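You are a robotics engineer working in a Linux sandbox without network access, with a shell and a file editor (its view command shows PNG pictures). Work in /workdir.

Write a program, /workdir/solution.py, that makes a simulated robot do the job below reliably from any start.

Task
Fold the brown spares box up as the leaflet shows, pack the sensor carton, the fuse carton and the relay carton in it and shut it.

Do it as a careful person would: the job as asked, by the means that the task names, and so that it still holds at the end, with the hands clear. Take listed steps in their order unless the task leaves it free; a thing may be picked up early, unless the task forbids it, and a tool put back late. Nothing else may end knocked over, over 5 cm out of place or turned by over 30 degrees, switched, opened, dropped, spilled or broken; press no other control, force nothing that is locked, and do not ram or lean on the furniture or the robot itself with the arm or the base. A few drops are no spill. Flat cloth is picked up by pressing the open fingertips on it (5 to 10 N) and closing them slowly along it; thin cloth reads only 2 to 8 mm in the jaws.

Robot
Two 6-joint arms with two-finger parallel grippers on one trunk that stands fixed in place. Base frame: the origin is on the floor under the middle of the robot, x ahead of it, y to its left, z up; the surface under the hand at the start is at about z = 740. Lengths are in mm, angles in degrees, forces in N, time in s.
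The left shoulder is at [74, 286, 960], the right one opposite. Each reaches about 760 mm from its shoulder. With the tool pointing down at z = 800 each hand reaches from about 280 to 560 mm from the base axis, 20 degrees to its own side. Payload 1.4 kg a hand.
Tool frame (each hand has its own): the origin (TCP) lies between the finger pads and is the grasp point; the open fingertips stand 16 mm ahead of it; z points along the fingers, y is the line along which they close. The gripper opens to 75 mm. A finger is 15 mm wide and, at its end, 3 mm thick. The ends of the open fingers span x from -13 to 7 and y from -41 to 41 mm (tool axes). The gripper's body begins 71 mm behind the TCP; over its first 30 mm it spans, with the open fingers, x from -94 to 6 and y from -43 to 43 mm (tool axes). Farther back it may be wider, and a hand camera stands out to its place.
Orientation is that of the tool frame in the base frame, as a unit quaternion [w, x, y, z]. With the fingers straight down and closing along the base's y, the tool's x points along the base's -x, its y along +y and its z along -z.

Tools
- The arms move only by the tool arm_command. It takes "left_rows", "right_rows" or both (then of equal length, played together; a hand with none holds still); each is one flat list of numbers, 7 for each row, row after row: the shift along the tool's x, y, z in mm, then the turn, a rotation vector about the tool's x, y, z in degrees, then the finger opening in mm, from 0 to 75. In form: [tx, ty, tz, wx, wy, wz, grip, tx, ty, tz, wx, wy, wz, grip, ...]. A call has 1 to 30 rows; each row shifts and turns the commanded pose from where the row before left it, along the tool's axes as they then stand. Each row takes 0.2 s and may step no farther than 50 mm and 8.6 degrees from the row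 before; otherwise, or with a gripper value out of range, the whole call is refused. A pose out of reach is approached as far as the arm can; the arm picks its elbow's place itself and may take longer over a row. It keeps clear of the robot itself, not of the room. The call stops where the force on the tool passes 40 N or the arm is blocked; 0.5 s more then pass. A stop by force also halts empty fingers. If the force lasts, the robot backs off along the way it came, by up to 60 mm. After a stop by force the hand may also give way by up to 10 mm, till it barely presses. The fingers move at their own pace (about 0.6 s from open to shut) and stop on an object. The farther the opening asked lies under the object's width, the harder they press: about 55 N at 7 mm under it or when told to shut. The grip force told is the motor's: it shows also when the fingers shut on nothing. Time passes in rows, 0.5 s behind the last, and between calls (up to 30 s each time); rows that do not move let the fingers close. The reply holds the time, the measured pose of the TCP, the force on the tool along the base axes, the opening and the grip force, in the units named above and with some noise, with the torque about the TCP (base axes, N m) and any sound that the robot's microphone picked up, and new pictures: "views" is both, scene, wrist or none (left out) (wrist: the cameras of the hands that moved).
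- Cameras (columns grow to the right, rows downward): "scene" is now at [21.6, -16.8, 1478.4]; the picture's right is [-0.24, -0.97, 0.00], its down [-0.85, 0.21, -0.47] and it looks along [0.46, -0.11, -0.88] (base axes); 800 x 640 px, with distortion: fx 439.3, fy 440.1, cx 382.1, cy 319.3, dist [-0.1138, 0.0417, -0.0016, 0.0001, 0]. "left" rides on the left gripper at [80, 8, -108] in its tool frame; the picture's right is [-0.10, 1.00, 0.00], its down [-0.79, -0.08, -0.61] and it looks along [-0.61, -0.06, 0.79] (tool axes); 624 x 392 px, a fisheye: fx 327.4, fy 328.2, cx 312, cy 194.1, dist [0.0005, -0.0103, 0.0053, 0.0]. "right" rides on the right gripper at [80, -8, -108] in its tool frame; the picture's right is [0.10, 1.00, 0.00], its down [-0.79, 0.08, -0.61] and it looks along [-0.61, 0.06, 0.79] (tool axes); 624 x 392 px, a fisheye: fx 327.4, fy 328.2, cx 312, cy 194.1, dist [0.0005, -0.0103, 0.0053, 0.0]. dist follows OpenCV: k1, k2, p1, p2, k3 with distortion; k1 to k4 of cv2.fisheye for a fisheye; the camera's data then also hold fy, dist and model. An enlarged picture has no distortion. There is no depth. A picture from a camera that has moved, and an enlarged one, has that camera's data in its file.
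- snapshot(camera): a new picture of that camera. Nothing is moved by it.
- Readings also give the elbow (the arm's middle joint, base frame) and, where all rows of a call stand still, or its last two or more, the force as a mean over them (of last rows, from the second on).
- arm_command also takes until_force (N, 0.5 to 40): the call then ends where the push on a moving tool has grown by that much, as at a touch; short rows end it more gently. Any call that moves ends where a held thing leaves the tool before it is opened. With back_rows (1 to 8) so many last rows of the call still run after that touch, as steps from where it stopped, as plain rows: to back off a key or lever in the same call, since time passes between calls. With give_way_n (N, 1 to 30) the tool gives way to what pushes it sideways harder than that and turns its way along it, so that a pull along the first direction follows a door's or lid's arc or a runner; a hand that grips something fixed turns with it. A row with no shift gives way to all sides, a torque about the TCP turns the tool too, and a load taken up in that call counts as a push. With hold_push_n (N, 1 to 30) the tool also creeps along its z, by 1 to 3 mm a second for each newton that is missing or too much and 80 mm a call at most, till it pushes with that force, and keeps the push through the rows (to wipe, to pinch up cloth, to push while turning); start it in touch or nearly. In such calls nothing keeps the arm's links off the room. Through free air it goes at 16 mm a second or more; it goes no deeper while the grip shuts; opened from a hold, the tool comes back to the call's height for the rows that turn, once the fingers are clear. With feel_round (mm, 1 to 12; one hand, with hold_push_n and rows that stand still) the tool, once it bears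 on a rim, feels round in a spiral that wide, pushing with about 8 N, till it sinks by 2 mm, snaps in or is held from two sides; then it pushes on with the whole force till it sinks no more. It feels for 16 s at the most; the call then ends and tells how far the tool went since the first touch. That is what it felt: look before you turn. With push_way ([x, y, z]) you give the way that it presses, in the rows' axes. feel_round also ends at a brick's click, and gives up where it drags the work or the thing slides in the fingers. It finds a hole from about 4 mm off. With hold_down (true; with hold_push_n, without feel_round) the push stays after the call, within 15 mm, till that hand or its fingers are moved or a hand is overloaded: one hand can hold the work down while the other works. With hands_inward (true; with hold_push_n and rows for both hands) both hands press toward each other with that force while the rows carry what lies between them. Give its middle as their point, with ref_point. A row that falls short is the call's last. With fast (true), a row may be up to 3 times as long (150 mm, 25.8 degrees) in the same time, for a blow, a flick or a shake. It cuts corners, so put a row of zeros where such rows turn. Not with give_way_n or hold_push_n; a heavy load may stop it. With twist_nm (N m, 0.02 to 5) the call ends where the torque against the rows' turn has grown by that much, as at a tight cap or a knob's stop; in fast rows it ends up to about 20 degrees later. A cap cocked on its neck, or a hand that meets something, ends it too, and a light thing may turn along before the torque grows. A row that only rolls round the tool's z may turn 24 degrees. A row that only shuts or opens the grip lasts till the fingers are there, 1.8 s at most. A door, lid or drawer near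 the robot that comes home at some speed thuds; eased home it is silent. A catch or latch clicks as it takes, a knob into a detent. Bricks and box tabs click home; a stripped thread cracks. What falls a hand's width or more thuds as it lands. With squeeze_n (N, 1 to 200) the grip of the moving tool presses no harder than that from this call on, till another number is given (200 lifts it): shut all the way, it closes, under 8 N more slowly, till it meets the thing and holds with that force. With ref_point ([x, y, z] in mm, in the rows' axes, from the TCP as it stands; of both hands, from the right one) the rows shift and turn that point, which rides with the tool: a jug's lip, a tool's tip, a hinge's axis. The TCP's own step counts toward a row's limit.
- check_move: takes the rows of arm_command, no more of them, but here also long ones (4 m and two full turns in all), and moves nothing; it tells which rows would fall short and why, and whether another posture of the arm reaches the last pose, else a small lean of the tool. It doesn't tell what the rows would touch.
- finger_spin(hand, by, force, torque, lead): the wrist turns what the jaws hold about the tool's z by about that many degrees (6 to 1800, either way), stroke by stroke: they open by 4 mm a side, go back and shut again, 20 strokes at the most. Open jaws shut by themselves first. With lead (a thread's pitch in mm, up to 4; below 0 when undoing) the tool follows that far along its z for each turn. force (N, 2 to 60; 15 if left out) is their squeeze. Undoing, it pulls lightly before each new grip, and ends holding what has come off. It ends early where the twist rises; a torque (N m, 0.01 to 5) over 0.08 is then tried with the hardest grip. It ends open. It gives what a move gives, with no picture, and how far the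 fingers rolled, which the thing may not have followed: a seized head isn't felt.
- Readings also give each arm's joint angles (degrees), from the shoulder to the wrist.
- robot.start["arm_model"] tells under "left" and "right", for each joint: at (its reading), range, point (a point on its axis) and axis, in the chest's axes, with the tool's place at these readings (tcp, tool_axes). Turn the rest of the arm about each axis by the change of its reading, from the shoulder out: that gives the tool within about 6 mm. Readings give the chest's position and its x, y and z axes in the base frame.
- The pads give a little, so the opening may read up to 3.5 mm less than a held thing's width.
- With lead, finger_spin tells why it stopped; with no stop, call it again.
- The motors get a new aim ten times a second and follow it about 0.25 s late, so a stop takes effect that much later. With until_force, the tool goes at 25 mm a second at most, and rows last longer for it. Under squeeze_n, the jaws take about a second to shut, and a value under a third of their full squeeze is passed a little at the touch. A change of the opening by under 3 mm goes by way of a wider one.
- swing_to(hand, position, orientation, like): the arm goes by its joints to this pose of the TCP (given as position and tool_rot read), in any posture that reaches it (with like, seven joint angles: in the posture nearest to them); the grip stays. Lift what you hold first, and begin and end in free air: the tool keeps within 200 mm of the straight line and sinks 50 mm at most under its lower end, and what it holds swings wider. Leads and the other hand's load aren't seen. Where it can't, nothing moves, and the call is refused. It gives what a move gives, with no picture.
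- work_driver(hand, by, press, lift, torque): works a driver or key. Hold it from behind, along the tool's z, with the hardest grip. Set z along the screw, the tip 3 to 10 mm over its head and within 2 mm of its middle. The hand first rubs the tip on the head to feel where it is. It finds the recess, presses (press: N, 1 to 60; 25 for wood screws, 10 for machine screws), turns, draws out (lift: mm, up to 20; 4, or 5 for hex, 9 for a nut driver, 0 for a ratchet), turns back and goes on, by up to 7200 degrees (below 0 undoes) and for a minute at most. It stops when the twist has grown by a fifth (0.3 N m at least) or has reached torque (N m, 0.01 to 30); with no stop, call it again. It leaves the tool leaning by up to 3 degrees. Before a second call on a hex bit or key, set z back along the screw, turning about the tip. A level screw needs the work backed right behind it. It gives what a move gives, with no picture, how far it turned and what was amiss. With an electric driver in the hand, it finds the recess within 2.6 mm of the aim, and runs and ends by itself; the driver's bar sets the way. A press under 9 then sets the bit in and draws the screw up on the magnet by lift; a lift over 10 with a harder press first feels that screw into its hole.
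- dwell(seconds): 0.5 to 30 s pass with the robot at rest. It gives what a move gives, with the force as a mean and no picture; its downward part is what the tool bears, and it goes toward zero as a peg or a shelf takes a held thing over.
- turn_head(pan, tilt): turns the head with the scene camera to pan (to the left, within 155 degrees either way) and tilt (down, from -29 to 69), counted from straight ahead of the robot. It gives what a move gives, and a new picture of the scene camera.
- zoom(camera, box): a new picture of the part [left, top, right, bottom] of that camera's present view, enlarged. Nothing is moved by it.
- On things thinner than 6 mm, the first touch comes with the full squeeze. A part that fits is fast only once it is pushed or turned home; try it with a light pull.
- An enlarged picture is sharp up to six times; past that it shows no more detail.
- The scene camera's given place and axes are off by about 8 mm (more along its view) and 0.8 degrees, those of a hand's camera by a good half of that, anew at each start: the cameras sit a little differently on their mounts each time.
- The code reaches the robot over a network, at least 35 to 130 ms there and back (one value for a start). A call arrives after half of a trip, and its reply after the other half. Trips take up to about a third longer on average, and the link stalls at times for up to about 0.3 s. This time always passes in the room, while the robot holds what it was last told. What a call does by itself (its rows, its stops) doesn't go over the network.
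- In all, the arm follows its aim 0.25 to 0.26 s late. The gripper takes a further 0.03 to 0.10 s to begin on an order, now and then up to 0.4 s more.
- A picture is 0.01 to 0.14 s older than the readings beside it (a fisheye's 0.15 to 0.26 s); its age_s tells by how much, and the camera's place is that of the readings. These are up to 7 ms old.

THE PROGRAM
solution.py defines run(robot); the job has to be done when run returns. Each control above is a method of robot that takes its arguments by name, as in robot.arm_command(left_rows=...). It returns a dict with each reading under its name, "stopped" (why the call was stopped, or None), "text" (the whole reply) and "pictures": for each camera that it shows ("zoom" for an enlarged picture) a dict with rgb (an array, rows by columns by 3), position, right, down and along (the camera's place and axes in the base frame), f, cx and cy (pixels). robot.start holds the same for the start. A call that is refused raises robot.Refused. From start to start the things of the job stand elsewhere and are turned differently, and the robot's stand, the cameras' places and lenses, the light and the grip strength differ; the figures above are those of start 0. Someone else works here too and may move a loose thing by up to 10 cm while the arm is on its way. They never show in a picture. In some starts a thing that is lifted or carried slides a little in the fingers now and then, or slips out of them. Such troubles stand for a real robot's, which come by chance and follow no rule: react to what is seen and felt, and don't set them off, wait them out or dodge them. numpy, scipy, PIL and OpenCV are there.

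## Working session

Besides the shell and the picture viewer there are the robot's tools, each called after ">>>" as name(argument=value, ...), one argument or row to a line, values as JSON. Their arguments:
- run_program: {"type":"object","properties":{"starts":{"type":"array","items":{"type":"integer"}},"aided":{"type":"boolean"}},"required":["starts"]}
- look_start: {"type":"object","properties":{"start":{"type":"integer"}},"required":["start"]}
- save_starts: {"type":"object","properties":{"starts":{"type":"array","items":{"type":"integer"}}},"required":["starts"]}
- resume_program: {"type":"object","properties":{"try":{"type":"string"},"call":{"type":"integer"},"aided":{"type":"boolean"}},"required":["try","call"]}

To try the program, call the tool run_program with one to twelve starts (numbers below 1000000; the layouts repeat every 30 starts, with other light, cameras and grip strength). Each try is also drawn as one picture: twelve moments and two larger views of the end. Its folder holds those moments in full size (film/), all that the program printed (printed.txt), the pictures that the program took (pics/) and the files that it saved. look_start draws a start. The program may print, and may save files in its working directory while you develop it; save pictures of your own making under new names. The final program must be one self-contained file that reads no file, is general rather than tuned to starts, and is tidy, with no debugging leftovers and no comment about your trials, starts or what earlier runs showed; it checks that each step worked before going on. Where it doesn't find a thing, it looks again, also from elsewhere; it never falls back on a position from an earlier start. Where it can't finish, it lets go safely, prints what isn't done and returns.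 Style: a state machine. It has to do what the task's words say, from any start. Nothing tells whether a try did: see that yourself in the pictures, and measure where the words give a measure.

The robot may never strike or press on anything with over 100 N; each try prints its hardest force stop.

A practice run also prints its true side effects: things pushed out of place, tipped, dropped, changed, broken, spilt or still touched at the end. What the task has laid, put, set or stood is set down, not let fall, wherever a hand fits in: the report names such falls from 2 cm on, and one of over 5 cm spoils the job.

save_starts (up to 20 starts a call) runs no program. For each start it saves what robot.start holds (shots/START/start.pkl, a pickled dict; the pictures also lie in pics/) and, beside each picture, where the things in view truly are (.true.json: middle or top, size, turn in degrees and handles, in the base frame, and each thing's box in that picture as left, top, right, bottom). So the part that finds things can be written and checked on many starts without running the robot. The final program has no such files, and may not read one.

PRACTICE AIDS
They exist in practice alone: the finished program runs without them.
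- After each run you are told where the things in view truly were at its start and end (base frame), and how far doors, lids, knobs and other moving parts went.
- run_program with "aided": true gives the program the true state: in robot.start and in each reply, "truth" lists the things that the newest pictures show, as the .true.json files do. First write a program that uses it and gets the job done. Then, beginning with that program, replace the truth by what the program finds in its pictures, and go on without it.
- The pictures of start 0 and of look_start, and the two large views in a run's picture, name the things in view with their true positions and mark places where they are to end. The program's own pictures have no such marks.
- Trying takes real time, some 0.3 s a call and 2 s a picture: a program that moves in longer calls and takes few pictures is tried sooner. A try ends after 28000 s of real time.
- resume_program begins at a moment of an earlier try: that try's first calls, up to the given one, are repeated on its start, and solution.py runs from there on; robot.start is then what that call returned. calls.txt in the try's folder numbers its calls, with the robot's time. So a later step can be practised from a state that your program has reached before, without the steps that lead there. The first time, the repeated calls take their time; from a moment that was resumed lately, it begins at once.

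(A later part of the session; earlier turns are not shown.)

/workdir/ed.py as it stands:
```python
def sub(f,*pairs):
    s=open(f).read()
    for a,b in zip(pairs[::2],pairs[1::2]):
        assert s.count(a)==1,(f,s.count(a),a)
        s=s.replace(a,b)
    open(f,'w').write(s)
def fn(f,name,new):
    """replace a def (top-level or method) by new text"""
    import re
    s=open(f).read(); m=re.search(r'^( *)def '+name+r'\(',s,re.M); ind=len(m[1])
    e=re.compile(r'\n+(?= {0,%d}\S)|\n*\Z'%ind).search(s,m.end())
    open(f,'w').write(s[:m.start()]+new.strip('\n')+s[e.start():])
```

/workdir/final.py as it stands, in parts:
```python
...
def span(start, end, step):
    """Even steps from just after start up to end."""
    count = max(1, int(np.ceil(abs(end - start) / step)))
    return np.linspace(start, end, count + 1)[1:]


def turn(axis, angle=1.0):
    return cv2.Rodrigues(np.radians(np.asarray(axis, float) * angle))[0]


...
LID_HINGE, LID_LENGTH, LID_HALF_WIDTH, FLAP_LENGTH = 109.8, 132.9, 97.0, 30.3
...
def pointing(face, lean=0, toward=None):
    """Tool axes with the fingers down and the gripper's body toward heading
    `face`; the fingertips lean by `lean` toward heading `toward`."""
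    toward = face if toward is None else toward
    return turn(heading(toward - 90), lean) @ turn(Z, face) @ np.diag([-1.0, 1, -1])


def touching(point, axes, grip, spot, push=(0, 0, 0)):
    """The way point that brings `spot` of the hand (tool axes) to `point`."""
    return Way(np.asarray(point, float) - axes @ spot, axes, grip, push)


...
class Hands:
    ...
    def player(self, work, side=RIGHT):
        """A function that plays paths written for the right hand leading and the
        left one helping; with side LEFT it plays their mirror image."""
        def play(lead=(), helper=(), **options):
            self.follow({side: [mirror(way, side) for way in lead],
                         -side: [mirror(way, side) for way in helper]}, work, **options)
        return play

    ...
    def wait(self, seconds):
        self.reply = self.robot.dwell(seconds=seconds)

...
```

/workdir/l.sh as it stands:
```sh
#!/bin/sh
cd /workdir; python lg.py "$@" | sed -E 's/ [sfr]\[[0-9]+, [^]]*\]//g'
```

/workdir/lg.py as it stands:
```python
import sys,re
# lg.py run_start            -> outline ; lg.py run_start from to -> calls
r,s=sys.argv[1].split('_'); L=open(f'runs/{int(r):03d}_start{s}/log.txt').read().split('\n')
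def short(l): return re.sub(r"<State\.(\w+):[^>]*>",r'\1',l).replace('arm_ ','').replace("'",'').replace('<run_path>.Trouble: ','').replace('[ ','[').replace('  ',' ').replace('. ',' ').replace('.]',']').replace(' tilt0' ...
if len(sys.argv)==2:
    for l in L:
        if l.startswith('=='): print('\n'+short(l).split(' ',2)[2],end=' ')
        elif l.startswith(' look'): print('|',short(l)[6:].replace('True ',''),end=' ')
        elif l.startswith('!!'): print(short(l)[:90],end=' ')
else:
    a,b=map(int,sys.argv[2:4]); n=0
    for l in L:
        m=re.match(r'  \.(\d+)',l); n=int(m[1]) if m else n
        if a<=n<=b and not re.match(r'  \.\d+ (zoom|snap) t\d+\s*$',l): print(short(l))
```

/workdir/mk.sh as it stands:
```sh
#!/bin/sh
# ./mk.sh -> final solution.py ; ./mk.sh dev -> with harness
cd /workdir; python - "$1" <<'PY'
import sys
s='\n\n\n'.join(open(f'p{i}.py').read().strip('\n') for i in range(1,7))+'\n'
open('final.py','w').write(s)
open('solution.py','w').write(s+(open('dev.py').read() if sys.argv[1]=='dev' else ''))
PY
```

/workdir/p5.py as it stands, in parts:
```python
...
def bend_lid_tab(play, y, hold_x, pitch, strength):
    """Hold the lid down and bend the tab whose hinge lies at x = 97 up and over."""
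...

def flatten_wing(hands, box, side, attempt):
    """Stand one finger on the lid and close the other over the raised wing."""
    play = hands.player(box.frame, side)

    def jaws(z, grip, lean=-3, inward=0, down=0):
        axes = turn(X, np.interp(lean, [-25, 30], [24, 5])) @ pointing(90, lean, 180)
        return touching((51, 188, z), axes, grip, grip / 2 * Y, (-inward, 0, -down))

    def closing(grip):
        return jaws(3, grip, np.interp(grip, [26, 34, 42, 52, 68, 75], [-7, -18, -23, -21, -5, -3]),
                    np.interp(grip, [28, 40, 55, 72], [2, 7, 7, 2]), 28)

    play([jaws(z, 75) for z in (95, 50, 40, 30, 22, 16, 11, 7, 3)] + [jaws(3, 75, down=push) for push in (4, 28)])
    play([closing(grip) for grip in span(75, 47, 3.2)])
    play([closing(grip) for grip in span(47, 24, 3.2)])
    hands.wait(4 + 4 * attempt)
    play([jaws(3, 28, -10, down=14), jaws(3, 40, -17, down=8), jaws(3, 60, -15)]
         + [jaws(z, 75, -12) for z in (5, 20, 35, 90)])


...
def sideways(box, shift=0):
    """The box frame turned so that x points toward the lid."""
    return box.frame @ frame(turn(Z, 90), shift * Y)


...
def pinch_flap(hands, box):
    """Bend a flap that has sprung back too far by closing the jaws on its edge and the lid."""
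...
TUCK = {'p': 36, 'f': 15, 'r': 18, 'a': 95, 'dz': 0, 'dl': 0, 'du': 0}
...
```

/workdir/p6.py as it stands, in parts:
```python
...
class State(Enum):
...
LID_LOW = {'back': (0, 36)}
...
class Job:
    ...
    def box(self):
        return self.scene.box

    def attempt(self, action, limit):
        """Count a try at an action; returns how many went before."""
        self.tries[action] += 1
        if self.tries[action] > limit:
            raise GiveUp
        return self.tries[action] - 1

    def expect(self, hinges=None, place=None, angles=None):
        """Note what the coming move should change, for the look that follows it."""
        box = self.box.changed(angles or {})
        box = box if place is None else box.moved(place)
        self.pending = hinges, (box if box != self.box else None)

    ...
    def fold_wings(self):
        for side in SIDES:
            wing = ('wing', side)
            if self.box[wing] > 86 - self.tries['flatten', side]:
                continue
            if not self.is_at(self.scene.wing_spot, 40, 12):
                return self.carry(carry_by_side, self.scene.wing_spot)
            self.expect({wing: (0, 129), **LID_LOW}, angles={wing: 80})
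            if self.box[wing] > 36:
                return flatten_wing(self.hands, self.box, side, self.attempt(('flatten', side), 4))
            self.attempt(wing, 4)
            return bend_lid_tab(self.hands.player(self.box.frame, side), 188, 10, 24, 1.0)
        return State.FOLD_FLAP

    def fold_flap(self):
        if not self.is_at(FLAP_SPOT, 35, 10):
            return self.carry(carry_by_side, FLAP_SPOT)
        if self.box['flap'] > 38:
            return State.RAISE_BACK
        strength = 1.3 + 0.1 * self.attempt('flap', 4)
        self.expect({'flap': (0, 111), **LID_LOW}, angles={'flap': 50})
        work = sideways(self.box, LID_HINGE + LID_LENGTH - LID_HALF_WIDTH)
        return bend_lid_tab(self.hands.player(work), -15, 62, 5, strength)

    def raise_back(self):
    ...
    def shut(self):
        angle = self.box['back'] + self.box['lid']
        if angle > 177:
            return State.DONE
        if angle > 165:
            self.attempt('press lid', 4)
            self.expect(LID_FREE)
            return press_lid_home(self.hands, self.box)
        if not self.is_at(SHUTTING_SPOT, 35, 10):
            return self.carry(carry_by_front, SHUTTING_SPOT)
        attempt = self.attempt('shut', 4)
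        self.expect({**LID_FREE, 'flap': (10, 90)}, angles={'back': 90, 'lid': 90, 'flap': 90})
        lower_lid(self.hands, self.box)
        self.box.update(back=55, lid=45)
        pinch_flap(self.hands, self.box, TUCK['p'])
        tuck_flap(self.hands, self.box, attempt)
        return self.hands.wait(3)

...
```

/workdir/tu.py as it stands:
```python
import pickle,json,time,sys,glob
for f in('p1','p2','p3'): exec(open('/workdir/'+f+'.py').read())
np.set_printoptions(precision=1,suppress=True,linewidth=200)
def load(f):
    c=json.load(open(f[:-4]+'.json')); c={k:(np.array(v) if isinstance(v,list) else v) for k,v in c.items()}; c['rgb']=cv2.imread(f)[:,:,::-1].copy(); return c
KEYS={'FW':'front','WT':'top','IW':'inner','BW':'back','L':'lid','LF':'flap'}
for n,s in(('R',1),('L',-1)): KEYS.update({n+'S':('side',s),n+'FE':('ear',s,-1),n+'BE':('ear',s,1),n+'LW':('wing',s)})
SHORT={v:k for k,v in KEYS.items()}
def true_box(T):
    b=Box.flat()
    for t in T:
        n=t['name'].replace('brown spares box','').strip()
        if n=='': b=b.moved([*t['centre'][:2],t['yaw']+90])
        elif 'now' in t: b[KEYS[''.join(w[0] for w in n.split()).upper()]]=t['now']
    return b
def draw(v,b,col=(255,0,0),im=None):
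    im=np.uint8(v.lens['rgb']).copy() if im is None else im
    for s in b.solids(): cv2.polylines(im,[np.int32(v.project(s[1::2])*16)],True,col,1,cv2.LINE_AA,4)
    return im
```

```bash
cd /workdir && grep -h "LF=[0-9]*/" runs/071*/log.txt | head; cat > /tmp/e.py <<'EOF'
from ed import *
sub('p6.py',"        pinch_flap(self.hands, self.box, TUCK['p'])\n","")
fn('p5.py','flatten_wing','''def overfold_tab(hands, play, y, pitch, last, seconds):
    """Stand one finger on the lid and close the other over the raised tab, down to `last`."""
    def jaws(z, grip, lean=-3, inward=0, down=0):
        axes = turn(X, np.interp(lean, [-25, 30], [pitch, 5])) @ pointing(90, lean, 180)
        return touching((51, y, z), axes, grip, grip / 2 * Y, (-inward, 0, -down))

    def closing(grip):
        return jaws(3, grip, np.interp(grip, [26, 34, 42, 52, 68, 75], [-7, -18, -23, -21, -5, -3]),
                    np.interp(grip, [28, 40, 55, 72], [2, 7, 7, 2]), 28)

    play([jaws(z, 75) for z in (95, 50, 40, 30, 22, 16, 11, 7, 3)] + [jaws(3, 75, down=push) for push in (4, 28)])
    play([closing(grip) for grip in span(75, 47, 3.2)])
    play([closing(grip) for grip in span(47, last, 3.2)])
    hands.wait(seconds)
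    play([jaws(3, max(last + 4, grip), lean, down=push) for grip, lean, push in ((28, -12, 14), (40, -17, 8), (60, -15, 0))]
         + [jaws(z, 75, -12) for z in (5, 20, 35, 90)])
''')
sub('p6.py',"""            if self.box[wing] > 36:
                return flatten_wing(self.hands, self.box, side, self.attempt(('flatten', side), 4))
            self.attempt(wing, 4)
            return bend_lid_tab(self.hands.player(self.box.frame, side), 188, 10, 24, 1.0)
""","""            play = self.hands.player(self.box.frame, side)
            if self.box[wing] > 36:
                return overfold_tab(self.hands, play, 188, 24, 24, 4 + 4 * self.attempt(('overfold', side), 4))
            self.attempt(wing, 4)
            return bend_lid_tab(play, 188, 10, 24, 1.0)
""","self.tries['flatten', side]","self.tries['overfold', side]",
"""        if self.box['flap'] > 38:
            return State.RAISE_BACK
        strength = 1.3 + 0.1 * self.attempt('flap', 4)
        self.expect({'flap': (0, 111), **LID_LOW}, angles={'flap': 50})
        work = sideways(self.box, LID_HINGE + LID_LENGTH - LID_HALF_WIDTH)
        return bend_lid_tab(self.hands.player(work), -15, 62, 5, strength)
""","""        angle = self.box['flap']
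        if angle > 56 or self.tries['overfold flap'] == 3:
            return State.RAISE_BACK
        self.expect({'flap': (0, 111), **LID_LOW}, angles={'flap': 55})
        play = self.hands.player(sideways(self.box, LID_HINGE + LID_LENGTH - LID_HALF_WIDTH))
        if angle > 36:
            return overfold_tab(self.hands, play, -15, 5, 45 - 3 * self.attempt('overfold flap', 3), 3)
        return bend_lid_tab(play, -15, 62, 5, 1.3 + 0.1 * self.attempt('flap', 4))
""")
EOF
PYTHONPATH=. python /tmp/e.py; ./mk.sh dev; python dry2.py full 4 2>&1 | tail -20
```

```text
 look True 0.98 [391. 114. -90.] [16. -1.  0.] BW=13/13 LF=50/47
 look True 0.96 [389.  99. -90.] [3. 0. 0.] BW=14/14 LF=48/46
```

>>> resume_program(
  try="071_start32",
  call=218,
  aided=true,
)

```text
start 32: the program ran to its end; ended at 757 s after 31 calls; force stops 0; side effects: none; picture: runs/085_start32/film.png
truly, at the start (base frame, mm): brown spares box middle [403.0, -2.0, 741.0], turned 2.0 degrees; sensor carton middle [341.0, 378.0, 752.0], turned -14.0 degrees; brown spares box inside top [403.0, 0.0, 743.0], turned 2.0 degrees; fuse carton middle [317.0, -222.0, 750.0], turned 34.0 degrees; relay carton middle [570.0, -187.0, 753.0], turned -65.0 degrees; brown spares box inner wall middle [407.0, -137.0, 741.0], turned to 0.0 degrees (shut 90.0, open 0.0); brown spares box wall top middle [407.0, -115.0, 741.0], turned to -0.0 degrees (shut 90.0, open 0.0); brown spares box front wall middle [406.0, -93.0, 741.0], turned to -0.0 degrees (shut 90.0, open 0.0); brown spares box left front ear middle [286.0, -97.0, 741.0], turned to 0.0 degrees (shut 90.0, open 0.0); brown spares box left back ear middle [280.0, 84.0, 741.0], turned to 0.0 degrees (shut 90.0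, open 0.0); brown spares box left lid wing middle [287.0, 173.0, 741.0], turned to 0.0 degrees (shut 90.0, open 0.0); brown spares box back wall middle [400.0, 89.0, 741.0], turned to -0.0 degrees (shut 90.0, open 0.0); brown spares box lid middle [398.0, 174.0, 741.0], turned to 0.0 degrees (shut 90.0, open 0.0); brown spares box left side middle [283.0, -6.0, 741.0], turned to 0.0 degrees (shut 90.0, open 0.0); brown spares box right front ear middle [526.0, -90.0, 741.0], turned to 0.0 degrees (shut 90.0, open 0.0); brown spares box lid flap middle [395.0, 255.0, 741.0], turned to 0.0 degrees (shut 90.0, open 0.0)
truly, at the end (base frame, mm): brown spares box middle [345.0, 201.0, 741.0], turned 177.0 degrees; sensor carton middle [409.0, 218.0, 755.0], turned 177.0 degrees; brown spares box inside top [345.0, 199.0, 743.0], turned 177.0 degrees; fuse carton middle [347.0, 229.0, 753.0], turned -3.0 degrees; relay carton middle [288.0, 236.0, 756.0], turned 177.0 degrees; brown spares box wall top middle [349.0, 269.0, 780.0], turned to 89.6 degrees (shut 90.0, open 0.0); brown spares box front wall middle [349.0, 273.0, 761.0], turned to 89.2 degrees (shut 90.0, open 0.0); brown spares box right side middle [245.0, 206.0, 761.0], turned to 92.0 degrees (shut 90.0, open 0.0); brown spares box inner wall middle [348.0, 266.0, 761.0], turned to 89.3 degrees (shut 90.0, open 0.0); brown spares box right lid wing middle [246.0, 93.0, 835.0], turned to 100.4 degrees (shut 90.0, open 0.0); brown spares box right back ear middle [263.0, 136.0, 760.0], turned to 87.4 degrees (shut 90.0, open 0.0); brown spares box lid flap middle [339.0, 65.0, 900.0], turned to 67.4 degrees (shut 90.0, open 0.0); brown spares box lid middle [340.0, 77.0, 828.0], turned to 31.2 degrees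 (shut 90.0, open 0.0); brown spares box left side middle [446.0, 196.0, 761.0], turned to 91.1 degrees (shut 90.0, open 0.0); brown spares box back wall middle [341.0, 115.0, 753.0], turned to 38.6 degrees (shut 90.0, open 0.0); brown spares box left lid wing middle [435.0, 84.0, 835.0], turned to 99.4 degrees (shut 90.0, open 0.0)
truly, parts that move: brown spares box inner wall turns from 90 (shut) to 0 (open) degrees: 0 at the start, 0 to 89.3 on the way, 89.3 at the end; brown spares box wall top turns from 90 (shut) to 0 (open) degrees: -0 at the start, -0 to 89.7 on the way, 89.6 at the end; brown spares box front wall turns from 90 (shut) to 0 (open) degrees: -0 at the start, -0 to 89.2 on the way, 89.2 at the end; brown spares box left front ear turns from 90 (shut) to 0 (open) degrees: 0 at the start, 0 to 0 on the way, 0 at the end; brown spares box left back ear turns from 90 (shut) to 0 (open) degrees: 0 at the start, 0 to 95.4 on the way, 86.8 at the end; brown spares box left lid wing turns from 90 (shut) to 0 (open) degrees: 0 at the start, 0 to 99.9 on the way, 99.4 at the end; brown spares box back wall turns from 90 (shut) to 0 (open) degrees: -0 at the start, -0 to 90.7 on the way, 38.6 at the end; brown spares box lid turns from 90 (shut) to 0 (open) degrees: 0 at the start, 0 to 72.2 on the way, 31.2 at the end
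Trouble while shutting the lid: the box does not look as it should
Not done: shutting the lid
SHUT t757 {'clear': 2, 'slide': 2, '(wing, 1)': 2, '(wing, -1)': 2}
```

```bash
cd /workdir && ./l.sh 85_32 225 260
```

```text
 .225 t697 r[9 134 69] e[3 -6 -1] F[0 0 -3] g0/45 l[3 -62 76] e[3 -3 0] F[0 1 3] g75/0 
 .226 t701 l[0 -24 65] e[0 -1 3] F[2 -1 0] g45/2 !stopped in row 20 (left hand): the held thing left the tool; the commanded pose is now the measured one BW=84 L=72 LF=104 r[316, -
 .227 t702 l[-1 -20 69] e[-1 2 7] F[0 1 1] g46/2 !stopped in row 2 (left hand): the held thing left the tool; the commanded pose is now the measured one L=70 LF=96 box[374 -21 -87]
 .228 t704 l[-2 -16 73] e[-2 7 11] F[-2 0 6] g43/6 L=66 LF=82 box[375 -20 -88]
 .229 t710 l[-2 -47 98] e[-2 33 2] F[-5 8 5] g74/9 BW=91 L=52 LF=45 box[375 -9 -88]
 .230 t712 l[-1 -57 98] e[-1 24 2] F[-5 6 4] g74/7 box[374  1 -87]
 .231 t714 r[10 116 25] e[4 46 25] F[-2 -1 -3] g0/44 l[-5 -35 98] e[-5 18 17] F[2 -1 0] g45/3 !stopped in row 6 (left hand): the held thing left the tool; the commanded pose is now the measured one BW=66 L=65 LF=117 s[438, 32, 755
 .232 t715 r[11 118 27] e[5 48 27] F[0 -1 -1] g0/44 l[-6 -31 100] e[-6 22 19] F[0 0 0] g45/5 !stopped in row 2 (left hand): the held thing left the tool; the commanded pose is now the measured one L=62 f[37
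 .233 t717 r[5 74 -2] e[-1 4 -2] F[0 3 24] g0/45 l[-6 -31 97] e[-6 22 16] F[-1 2 8] g43/9 LBE=88 BW=62 L=64 box[378 27 -88]
 .234 t720 r[4 72 -1] e[-2 2 -1] F[-1 1 4] g0/45 l[-7 -4 93] e[-7 31 32] F[1 -1 1] g42/2 !stopped in row 10 (left hand): the held thing left the tool; the commanded pose is now the measured one RBE=88 BW=49 L=68 LF=104
 .235 t723 r[5 72 -2] e[-1 2 -2] F[-2 7 18] g0/45 l[-2 6 78] e[-2 40 17] F[-5 3 2] g42/0 BW=54 L=61 LF=83 box[377 26 -88]
 .236 t726 r[5 72 -2] e[-1 2 -2] F[-3 6 16] g0/44 l[-2 3 71] e[-2 40 31] F[-4 3 3] g42/0 L=70 LF=86
 .237 t728 r[5 72 -2] e[-1 2 -2] F[-3 6 17] g0/44 l[-2 7 72] e[-2 44 44] F[1 0 10] g42/0 LBE=92 RBE=94 LF=93
 .238 t730 r[5 72 -2] e[-1 2 -2] F[-3 7 17] g0/44 l[-3 3 66] e[-3 38 49] F[2 -3 12] g42/0 LBE=95 RBE=98 BW=57 LF=97 box[378 26 -88]
 .239 t731 r[5 72 -2] e[-1 2 -2] F[-4 5 17] g0/44 l[-4 6 67] e[-4 40 55] F[2 -2 13] g42/0 RBE=101 LF=100 box[378 25 -88]
 .240 t735 r[5 74 -2] e[-1 4 -2] F[-2 1 18] g0/44 l[-7 -27 53] e[-7 27 46] F[1 0 8] g67/5 LBE=88 RBE=113 BW=62 L=68 LF=90 RLW=104 box[383 35 -89]
 .241 t737 r[1 121 58] e[-5 1 -2] F[1 0 -2] g0/45 l[-8 -28 54] e[-8 27 46] F[2 0 10] g67/4 box[384 35 -89]
 .242 t739 l[0 -55 67] e[0 -1 0] F[1 0 -3] g66/0 RBE=89 BW=75 L=56 LF=70 RLW=101 box[377 50 -90]
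 .243 dwel t743 box[377 52 -90]
 .244 t745 r[25 170 218] e[-3 2 -3] F[0 0 -2] g0/44 l[6 -159 221] e[-7 -5 1] F[1 1 -2] g27/58 BW=42 L=29 LF=76 box[371 159 -91] tilt36
 .245 zoom t745 box[369 160 -91] tilt36
 look False -1.00 [390 -24 -87] [ 21 -184  4] BW=55/42 L=45/28 LF=50/76
 .246 t752 r[164 315 203] e[-1 1 3] F[-4 0 1] g75/0 l[131 -380 213] e[-1 -5 13] F[-4 0 2] g75/0 BW=39 L=31 LF=67 box[345 201 -93]
 look False -1.03 [390 -24 -87] [ 45 -224  6] BW=55/39 L=45/31 LF=50/67
!! TROUBLE the box does not look as it should
 .249 t757 r[169 315 223] e[4 1 3] F[-3 1 2] g75/0 l[134 -381 235] e[2 -6 15] F[-2 0 1] g75/0 
== SHUT (trouble, SHUT) 0 t757 ck243
```

```bash
cd /workdir && cat cfg.json && wc -l p?.py dev.py && ls runs | tail -20
```

```text
{"stop":[],"tmax":745,"resume":"/workdir/runs/071_start32/ck_218.pkl","watch":{"SHUT":"both"},"ck":0}
  189 p1.py
  306 p2.py
  337 p3.py
  279 p4.py
  418 p5.py
  289 p6.py
   69 dev.py
 1887 total
071_start32
071_start33
071_start39
071_start40
071_start44
071_start54
072_start32
073_start32
074_start32
075_start32
076_start32
077_start32
078_start32
079_start32
080_start32
081_start32
082_start32
083_start32
084_start32
085_start32
```

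```bash
cd /workdir && cat p1.py p2.py
```

```text
"""Fold the spares box, pack the three cartons in it and shut it.

A state machine works through the leaflet. Each state tests its goal on a
model of the box that is fitted to the head camera's picture, acts if the goal
is not met, and is tested again. Lengths are in mm, angles in degrees, forces
in N. The box frame lies on the table under the middle of the box's floor,
with x to the right and y toward the lid.
"""
import re
from collections import Counter, namedtuple
from enum import Enum

import cv2
import numpy as np
from scipy.ndimage import uniform_filter1d
from scipy.optimize import least_squares


# ---------------------------------------------------------------- geometry

X, Y, Z = np.eye(3)
RIGHT, LEFT = 1, -1
BACK, FRONT = 1, -1
SIDES = (RIGHT, LEFT)
TABLE = 740.0


class Trouble(Exception):
    """A step could not be carried out as planned."""


def cos_sin(angle):
    return np.cos(np.radians(angle)), np.sin(np.radians(angle))


def heading(angle):
    return np.array([*cos_sin(angle), 0.0])


def wrap(angle, period=360):
    return (angle + period / 2) % period - period / 2


def span(start, end, step):
    """Even steps from just after start up to end."""
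    count = max(1, int(np.ceil(abs(end - start) / step)))
    return np.linspace(start, end, count + 1)[1:]


def turn(axis, angle=1.0):
    return cv2.Rodrigues(np.radians(np.asarray(axis, float) * angle))[0]


def turn_vector(rotation):
    return np.degrees(cv2.Rodrigues(rotation)[0].ravel())


def frame(axes=np.eye(3), origin=(0, 0, 0)):
    result = np.eye(4)
    result[:3, :3], result[:3, 3] = axes, origin
    return result


def apply(transform, points):
    return np.asarray(points, float) @ transform[:3, :3].T + transform[:3, 3]


def twist(values):
    """The transform of three shifts and a rotation vector."""
    return frame(turn(values[3:]), values[:3])


def about(point, axis, angle=1.0):
    rotation = turn(axis, angle)
    return frame(rotation, point - rotation @ point)


def on_table(place):
    """The frame at (x, y, yaw); at yaw 0 its y points away from the robot."""
    return frame(turn(Z, place[2] - 90), (place[0], place[1], TABLE))


# ------------------------------------------------------ the box and cartons

CARD = 3.0
HALF_WIDTH, HALF_DEPTH = 101.5, 71.5
SIDE_EDGE = 139.8
LID_HINGE, LID_LENGTH, LID_HALF_WIDTH, FLAP_LENGTH = 109.8, 132.9, 97.0, 30.3
WALL_TOP = 41.0

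Panel = namedtuple('Panel', 'parent hinge outward outline')


def both_halves(points):
    return points + [(-x, y) for x, y in reversed(points)]


def make_panels():
    panels = {
        'floor': Panel(None, (0, 0), 0, both_halves([(101.5, -71.5), (101.5, 71.5)])),
        'front': Panel('floor', (0, -71.5), 270, both_halves([(102.5, -109.7), (102.5, -71.5)])),
        'top': Panel('front', (0, -109.7), 270, both_halves([(98.5, -116.4), (98.5, -109.7)])),
        'inner': Panel('top', (0, -116.4), 270, both_halves([(96, -153), (98.5, -116.4)])),
        'back': Panel('floor', (0, 71.5), 90, both_halves([(101, 71.5), (101, 109.8)])),
        'lid': Panel('back', (0, 109.8), 90, both_halves([(97, 109.8), (97, 242.7)])),
        'flap': Panel('lid', (0, 242.7), 90, both_halves([(91.5, 242.7), (80.5, 273)])),
    }
    for side in SIDES:
        def mirrored(*points):
            return [(x * side, y) for x, y in points]
        wall, outward = ('side', side), 90 - 90 * side
        panels[wall] = Panel('floor', (101.5 * side, 0), outward, mirrored(
            (101.5, -68.2), (139.8, -68.2), (139.8, 68.2), (101.5, 68.2)))
        panels['ear', side, FRONT] = Panel(wall, (0, -68.2), 270, mirrored(
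            (104.5, -68.2), (138.2, -68.2), (138.2, -96.5), (128.5, -116.5), (104.5, -116.5)))
        panels['ear', side, BACK] = Panel(wall, (0, 68.2), 90, mirrored(
            (104.5, 68.2), (138.2, 68.2), (138.2, 94), (128.5, 114), (104.5, 114)))
        panels['wing', side] = Panel('lid', (97 * side, 0), outward, mirrored(
            (97, 236), (127, 224.5), (127, 148), (119, 133), (108, 121), (97, 116)))
    return panels


PANELS = make_panels()

# The right half of the flat blank's outline, as clockwise runs of cut edge.
OUTLINE = (
    ((0, 273), (80.5, 273), (91.5, 243)),
    ((98, 236), (127, 224.5), (127, 148), (119, 133), (110, 122.5), (103, 118)),
    ((128.5, 114), (138.2, 94), (138.2, 70)),
    ((139.8, 68), (139.8, -68)),
    ((138.2, -70), (138.2, -96.5), (128.5, -116.5), (105.5, -116.5)),
    ((98.5, -120), (96, -152.5), (74, -152.5)),
    ((70, -155.5), (41, -155.5)),
    ((37, -152.5), (0, -152.5)),
)

# Width, length and height of each carton.
CARTONS = {'relay': (42, 60, 26), 'fuse': (40, 70, 20), 'sensor': (45, 85, 24)}


def slab(outline, height):
    return np.array([(x, y, z) for x, y in outline for z in (0, height)], float)


SLABS = {name: slab(panel.outline, CARD) for name, panel in PANELS.items()}


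def carton_corners(name):
    width, length, height = CARTONS[name]
    return slab(both_halves([(width / 2, -length / 2), (width / 2, length / 2)]), height)


def panel_frames(angles, floor=np.eye(4)):
    """Where each panel of the flat blank has gone with these hinge angles."""
    frames = {None: floor}
    for name, panel in PANELS.items():
        frames[name] = frames[panel.parent]
        if angles.get(name):
            hinge = np.array([*panel.hinge, CARD / 2])
            frames[name] = frames[name] @ about(hinge, heading(panel.outward - 90), angles[name])
    return frames


class Box(dict):
    """The box's place ('x', 'y', 'yaw') and the angle at each panel's hinge."""

    @classmethod
    def flat(cls):
        return cls(dict.fromkeys(['x', 'y', 'yaw', *PANELS], 0.0))

    def changed(self, changes):
        return Box({**self, **changes})

    def moved(self, place):
        return self.changed(dict(zip(('x', 'y', 'yaw'), place)))

    @property
    def place(self):
        return np.array([self['x'], self['y'], wrap(self['yaw'])])

    @property
    def frame(self):
        return on_table(self.place)

    def solids(self, tilt=np.eye(4)):
        frames = panel_frames(self, self.frame @ tilt)
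        return [apply(frames[name], corners) for name, corners in SLABS.items()]


# -------------------------------------------------------------------- arms

TIP = 16.0
WRIST_TO_TIP = np.array([44.0, 0.0, 166.3 + TIP])
UPPER_ARM, FOREARM, WRIST = np.array([0, 0, 264.0]), np.array([245, 0, 60.0]), 74.0
JOINT_LOW = np.array([-145, -85, 24, -86, -86, -115])
JOINT_HIGH = np.array([145, 115, 172, 86, 86, 115])
JOINT_STIFFNESS = np.array([85, 85, 90, 25, 22, 10])
JOINT_FRICTION = np.array([0.4, 1.0, 0.85, 0.9, 0.85, 0.85])
JOINT_DROOP = np.array([0, 0.2, 0, 0.2, 0, 0])
MAX_JOINT_LEAD, MAX_TOOL_LEAD = 9.0, 128.0
# The hand's outermost corners, from the fingertips.
HAND_CORNERS = np.array([(x, y * side, z) for side in SIDES
                         for x, y, z in ((86, 14, -138), (-94, 43, -88), (6, 43, -88), (0, 24, 0))])
BODY_SLACK, HOLDING = 12.0, 6.0

# A way point: the middle of the fingertips, the tool's axes, the opening, and
# the force that the fingertips are to exert there.
Way = namedtuple('Way', 'tip axes grip push', defaults=(0, (0, 0, 0)))
STILL = Way(None, None, None, None)
Row = namedtuple('Row', 'numbers way')


def pointing(face, lean=0, toward=None):
    """Tool axes with the fingers down and the gripper's body toward heading
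    `face`; the fingertips lean by `lean` toward heading `toward`."""
    toward = face if toward is None else toward
    return turn(heading(toward - 90), lean) @ turn(Z, face) @ np.diag([-1.0, 1, -1])


def touching(point, axes, grip, spot, push=(0, 0, 0)):
    """The way point that brings `spot` of the hand (tool axes) to `point`."""
    return Way(np.asarray(point, float) - axes @ spot, axes, grip, push)


def mirror(way, side):
    """A way point of the right hand, as the hand on `side` would do it."""
    if side == RIGHT:
        return way
    flip = np.diag([-1.0, 1, 1])
    return Way(None if way.tip is None else flip @ way.tip,
               None if way.axes is None else flip @ way.axes @ np.diag([1.0, -1, 1]),
               way.grip, None if way.push is None else flip @ way.push)


def carried(way, transform):
    """The way point after the frame it is given in has been moved."""
    rotation = transform[:3, :3]
    return Way(None if way.tip is None else apply(transform, way.tip),
               None if way.axes is None else rotation @ way.axes,
               way.grip, None if way.push is None else rotation @ way.push)


def body_gap(pose):
    """How far a hand at this pose stays ahead of the robot's own body."""
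    x, _, z = apply(pose, HAND_CORNERS).T
    return (x - np.interp(z, [900, 1020], [185, 140])).min()


class Arm:
    """One arm: its kinematics, its calibration and the pose it was last given."""

    def __init__(self, side, reply):
        self.name = 'right' if side == RIGHT else 'left'
        self.shoulder = np.array([60.0, -300.0 * side, 960.0])
        self.joint_error, self.base_error = np.zeros(6), np.zeros(3)
        self.given_mount = np.linalg.inv(self.reading(reply)) @ camera_frame(reply['pictures'][self.name])
        self.mount = self.given_mount
        self.way = Way(None, None, reply[self.name + '_grip_width'])
        self.restart(reply)

    def reading(self, reply):
        """The frame of the fingertips as the motors tell it."""
        w, *vector = reply[self.name + '_tool_rot']
        size = np.linalg.norm(vector)
        axes = turn(np.array(vector) / size, 2 * np.degrees(np.arctan2(size, w)))
        return frame(axes, reply[self.name + '_position'] + TIP * axes[:, 2])

    def true_pose(self, reply):
        pose = self.forward(self.inverse(self.reading(reply)) + self.joint_error)[0]
        pose[:3, 3] += self.base_error
        return pose

    def restart(self, reply):
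        """Take up the plan from where the arm has come to rest."""
        self.aim = self.reading(reply)
        self.drift = np.zeros(6)
        self.settle(reply)

    def settle(self, reply):
        pose = self.true_pose(reply)
        self.way = Way(pose[:3, 3], pose[:3, :3], self.way.grip, np.zeros(3))
        self.joints = self.inverse(self.reading(reply))

    def forward(self, joints):
        """The fingertips' frame, and its shift (mm) and turn per radian of each joint."""
        links = (20 * X, UPPER_ARM, FOREARM, WRIST * X, 0 * X, 0 * X)
        axes, point, pivots = np.eye(3), self.shoulder, []
        for axis, angle, link in zip((Z, Y, Y, Y, Z, X), joints - [0, 0, 90, 0, 0, 0], links):
            pivots.append((axes @ axis, point))
            axes = axes @ turn(axis, angle)
            point = point + axes @ link
        axes = axes @ turn(Y, 90)
        tip = point + axes @ WRIST_TO_TIP
        turns, points = map(np.array, zip(*pivots))
        return frame(axes, tip), np.hstack([np.cross(turns, tip - points), turns]).T

    def inverse(self, pose):
        wrist = pose[:3, 3] - pose[:3, :3] @ WRIST_TO_TIP - self.shoulder
        yaw = np.arctan2(wrist[1], wrist[0])
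        hand = turn(Z, -np.degrees(yaw)) @ pose[:3, :3] @ turn(Y, -90)
        pitch = np.pi / 2 - np.arctan2(hand[0, 0], -hand[2, 0])
        swing, roll = np.arcsin(hand[1, 0]), np.arctan2(-hand[1, 2], hand[1, 1])
        out = np.hypot(*wrist[:2]) - 20 - WRIST * np.cos(pitch)
        up = wrist[2] + WRIST * np.sin(pitch)
        upper, fore, reach = UPPER_ARM[2], np.linalg.norm(FOREARM), np.hypot(out, up)

        def corner(a, b, opposite):
            return np.arccos(np.clip((a * a + b * b - opposite ** 2) / (2 * a * b), -1, 1))

        lift = np.arctan2(out, up) - corner(upper, reach, fore)
        elbow = np.pi + np.arctan2(FOREARM[2], FOREARM[0]) - corner(upper, fore, reach)
        return np.degrees([yaw, lift, elbow, pitch + np.pi / 2 - lift - elbow, swing, roll])

    def joints_for(self, tip, axes):
        """The readings that put the fingertips truly there, or None if out of reach."""
        joints = self.inverse(frame(axes, tip - self.base_error)) - self.joint_error
        if (joints < JOINT_LOW).any() or (joints > JOINT_HIGH).any():
            return None
        return joints if body_gap(self.forward(joints)[0]) > -BODY_SLACK else None

    def nearest_joints(self, tip, axes, most=60):
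        """Like joints_for, but the tool leans by up to `most` to get there."""
        across = np.cross(tip - self.shoulder, Z)
        across /= np.linalg.norm(across)
        for lean in sorted(range(-most, most + 1), key=abs):
            joints = self.joints_for(tip, turn(across, lean) @ axes)
            if joints is not None:
                return joints
        return None

    def resolve(self, way):
        """Fill in what a way point leaves as it is."""
        return Way(*(old if new is None else new for old, new in zip(self.way, way)))

    def aim_for(self, way):
        """The pose to command so that the soft joints reach `way` and exert its push."""
        joints = self.nearest_joints(way.tip, way.axes)
        if joints is None:
            raise Trouble(f'the {self.name} hand cannot reach {np.round(way.tip)}')
        self.drift = np.clip(self.drift + (joints - self.joints) / 0.12, -1, 1)
        self.way, self.joints = way, joints
        lever = self.forward(joints)[1][:3]
        lead = lever.T @ way.push / 1000 / JOINT_STIFFNESS
        excess = max(1, np.linalg.norm(lever @ lead) / MAX_TOOL_LEAD,
                     np.degrees(np.abs(lead).max()) / MAX_JOINT_LEAD)
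        joints = joints + np.degrees(lead) / excess + JOINT_FRICTION * self.drift - JOINT_DROOP
        pose = self.forward(np.clip(joints, JOINT_LOW - 2, JOINT_HIGH + 2))[0]
        return frame(origin=max(0, -body_gap(pose)) * X) @ pose

    def step_to(self, pose):
        """The shift of the TCP (base axes) and the turn (tool axes) from the last aim."""
        shift = apply(pose, -TIP * Z) - apply(self.aim, -TIP * Z)
        return shift, turn_vector(self.aim[:3, :3].T @ pose[:3, :3])

    def rows_needed(self, pose):
        shift, rotation = self.step_to(pose)
        return 1 + int(max(np.linalg.norm(shift) / 49.5, np.linalg.norm(rotation) / 8.5))

    def rows_to(self, pose, count):
        shift, rotation = self.step_to(pose)
        axes, self.aim = self.aim[:3, :3], pose
        return [Row([*(axes @ turn(rotation, row / count)).T @ shift / count,
                     *rotation / count, np.clip(self.way.grip, 0, 75)], self.way) for row in range(count)]


class Hands:
    """Moves both arms along way points."""

    ROW_SHIFT, ROW_TURN, ROW_PUSH, ROWS_PER_CALL = 25.0, 6.0, 8.0, 30

    def __init__(self, robot):
        self.robot, self.reply = robot, robot.start
        self.arms = {side: Arm(side, robot.start) for side in SIDES}
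        self.clicks = 0
        self.laden = None
        self.astray = set()

    def plan(self, paths):
        rows = {side: [] for side in paths}
        for index in range(max(map(len, paths.values()))):
            legs, count = {}, 1
            for side, path in paths.items():
                start = self.arms[side].way
                end = self.arms[side].resolve(path[min(index, len(path) - 1)])
                rotation = turn_vector(start.axes.T @ end.axes)
                legs[side] = start, end, rotation
                count = max(count, np.linalg.norm(end.tip - start.tip) / self.ROW_SHIFT,
                            np.linalg.norm(rotation) / self.ROW_TURN,
                            np.linalg.norm(end.push - start.push) / self.ROW_PUSH)
            for part in span(0, count, 1) / count:
                aims = {side: self.arms[side].aim_for(Way(
                    start.tip + (end.tip - start.tip) * part, start.axes @ turn(rotation, part),
                    start.grip + (end.grip - start.grip) * part,
                    start.push + (end.push - start.push) * part))
                    for side, (start, end, rotation) in legs.items()}
                needed = max(self.arms[side].rows_needed(aim) for side, aim in aims.items())
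                for side, aim in aims.items():
                    rows[side] += self.arms[side].rows_to(aim, needed)
        return rows

    def follow(self, paths, work=np.eye(4), retries=2, **options):
        """Play each hand's way points, given in the frame `work`, side by side. Where a
        jolt stops a hand that is pressing or bending card, the rest is tried again."""
        paths = {side: [carried(way, work) for way in path] for side, path in paths.items() if path}
        paths = {**{side: [STILL] for side, arm in self.arms.items() if arm.way.push.any()}, **paths}
        before = {side: dict(vars(self.arms[side])) for side in paths}
        try:
            rows = self.plan(paths)
        except Trouble:
            for side in paths:
                vars(self.arms[side]).update(before[side])
            raise
        total = max(map(len, rows.values()))
        for first in range(0, total, self.ROWS_PER_CALL):
            last = first + self.ROWS_PER_CALL
            stop = self.send({side: rows[side][first:last] for side in rows}, options if last >= total else {})
            if not stop:
                continue
            where = re.search(r'row (\d+)', stop)
            if where and retries:
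                rest = {side: [row.way for row in rows[side][first + int(where[1]) - 1:]] for side in rows}
                pressing = any(np.linalg.norm(path[0].push) > 8 for path in rest.values() if path)
                if ('the force' in stop and pressing and retries > 1) or ('held thing left' in stop and not self.laden):
                    return self.follow(rest, retries=retries - 1, **options)
            raise Trouble(stop)
        if self.astray:
            raise Trouble('a hand fell short of its way')
        return None

    def send(self, rows, options):
        """Play these rows; returns why they were stopped, if they were."""
        lists = {self.arms[side].name + '_rows': np.ravel([row.numbers for row in rows[side]]).tolist()
                 for side in rows}
        try:
            self.reply = self.robot.arm_command(**lists, **options)
        except self.robot.Refused as refusal:
            self.astray.update(SIDES)
            stop = str(refusal)
        else:
            self.clicks += (self.reply.get('heard') or '').count('click')
            self.astray.update(side for side in rows
                               if f'{self.arms[side].name} hand out of reach' in self.reply['text'])
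            stop = self.reply['stopped']
        if stop:
            for arm in self.arms.values():
                arm.restart(self.reply)
        return stop

    def player(self, work, side=RIGHT):
        """A function that plays paths written for the right hand leading and the
        left one helping; with side LEFT it plays their mirror image."""
        def play(lead=(), helper=(), **options):
            self.follow({side: [mirror(way, side) for way in lead],
                         -side: [mirror(way, side) for way in helper]}, work, **options)
        return play

    def both(self, path, work, **options):
        """The right hand follows the path and the left one its mirror image."""
        self.player(work)(path, [mirror(way, LEFT) for way in path], **options)

    def wait(self, seconds):
        self.reply = self.robot.dwell(seconds=seconds)

    def squeeze(self, side):
        return self.reply[self.arms[side].name + '_gripper_force']

    def resume_aim(self, arm):
        """Give the arm its aim outright, after rows that it could not follow."""
        rotation = np.radians(turn_vector(arm.aim[:3, :3]))
        half = np.linalg.norm(rotation) / 2
        try:
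            self.reply = self.robot.swing_to(
                hand=arm.name, position=apply(arm.aim, -TIP * Z).tolist(),
                orientation=np.r_[np.cos(half), rotation * np.sin(half) / (2 * half)].tolist(),
                like=self.reply[arm.name + '_joint angles'])
        except self.robot.Refused:
            arm.restart(self.reply)

    def let_go(self):
        """Set down what is carried, stop pushing, open the fingers and draw them clear."""
        astray, self.astray = self.astray, set()
        if self.laden:
            tip, axes, grip, _ = self.arms[self.laden].way
            side, self.laden = self.laden, None
            if self.squeeze(side) > HOLDING:
                self.follow({side: [Way((*tip[:2], z), axes, grip) for z in span(tip[2], TABLE, 6)]})
        paths = {}
        for side, arm in self.arms.items():
            tip, axes, grip, _ = arm.way
            wide, back = min(75, grip + 20), tip - 40 * axes[:, 2]
            paths[side] = [Way(tip, axes, grip), Way(tip, axes, wide), STILL, Way(back, axes, wide),
                           Way((*back[:2], np.clip(back[2], TABLE + 110, TABLE + 220)), axes, wide)]
        self.follow(paths)
        for side in astray:
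            self.resume_aim(self.arms[side])
```

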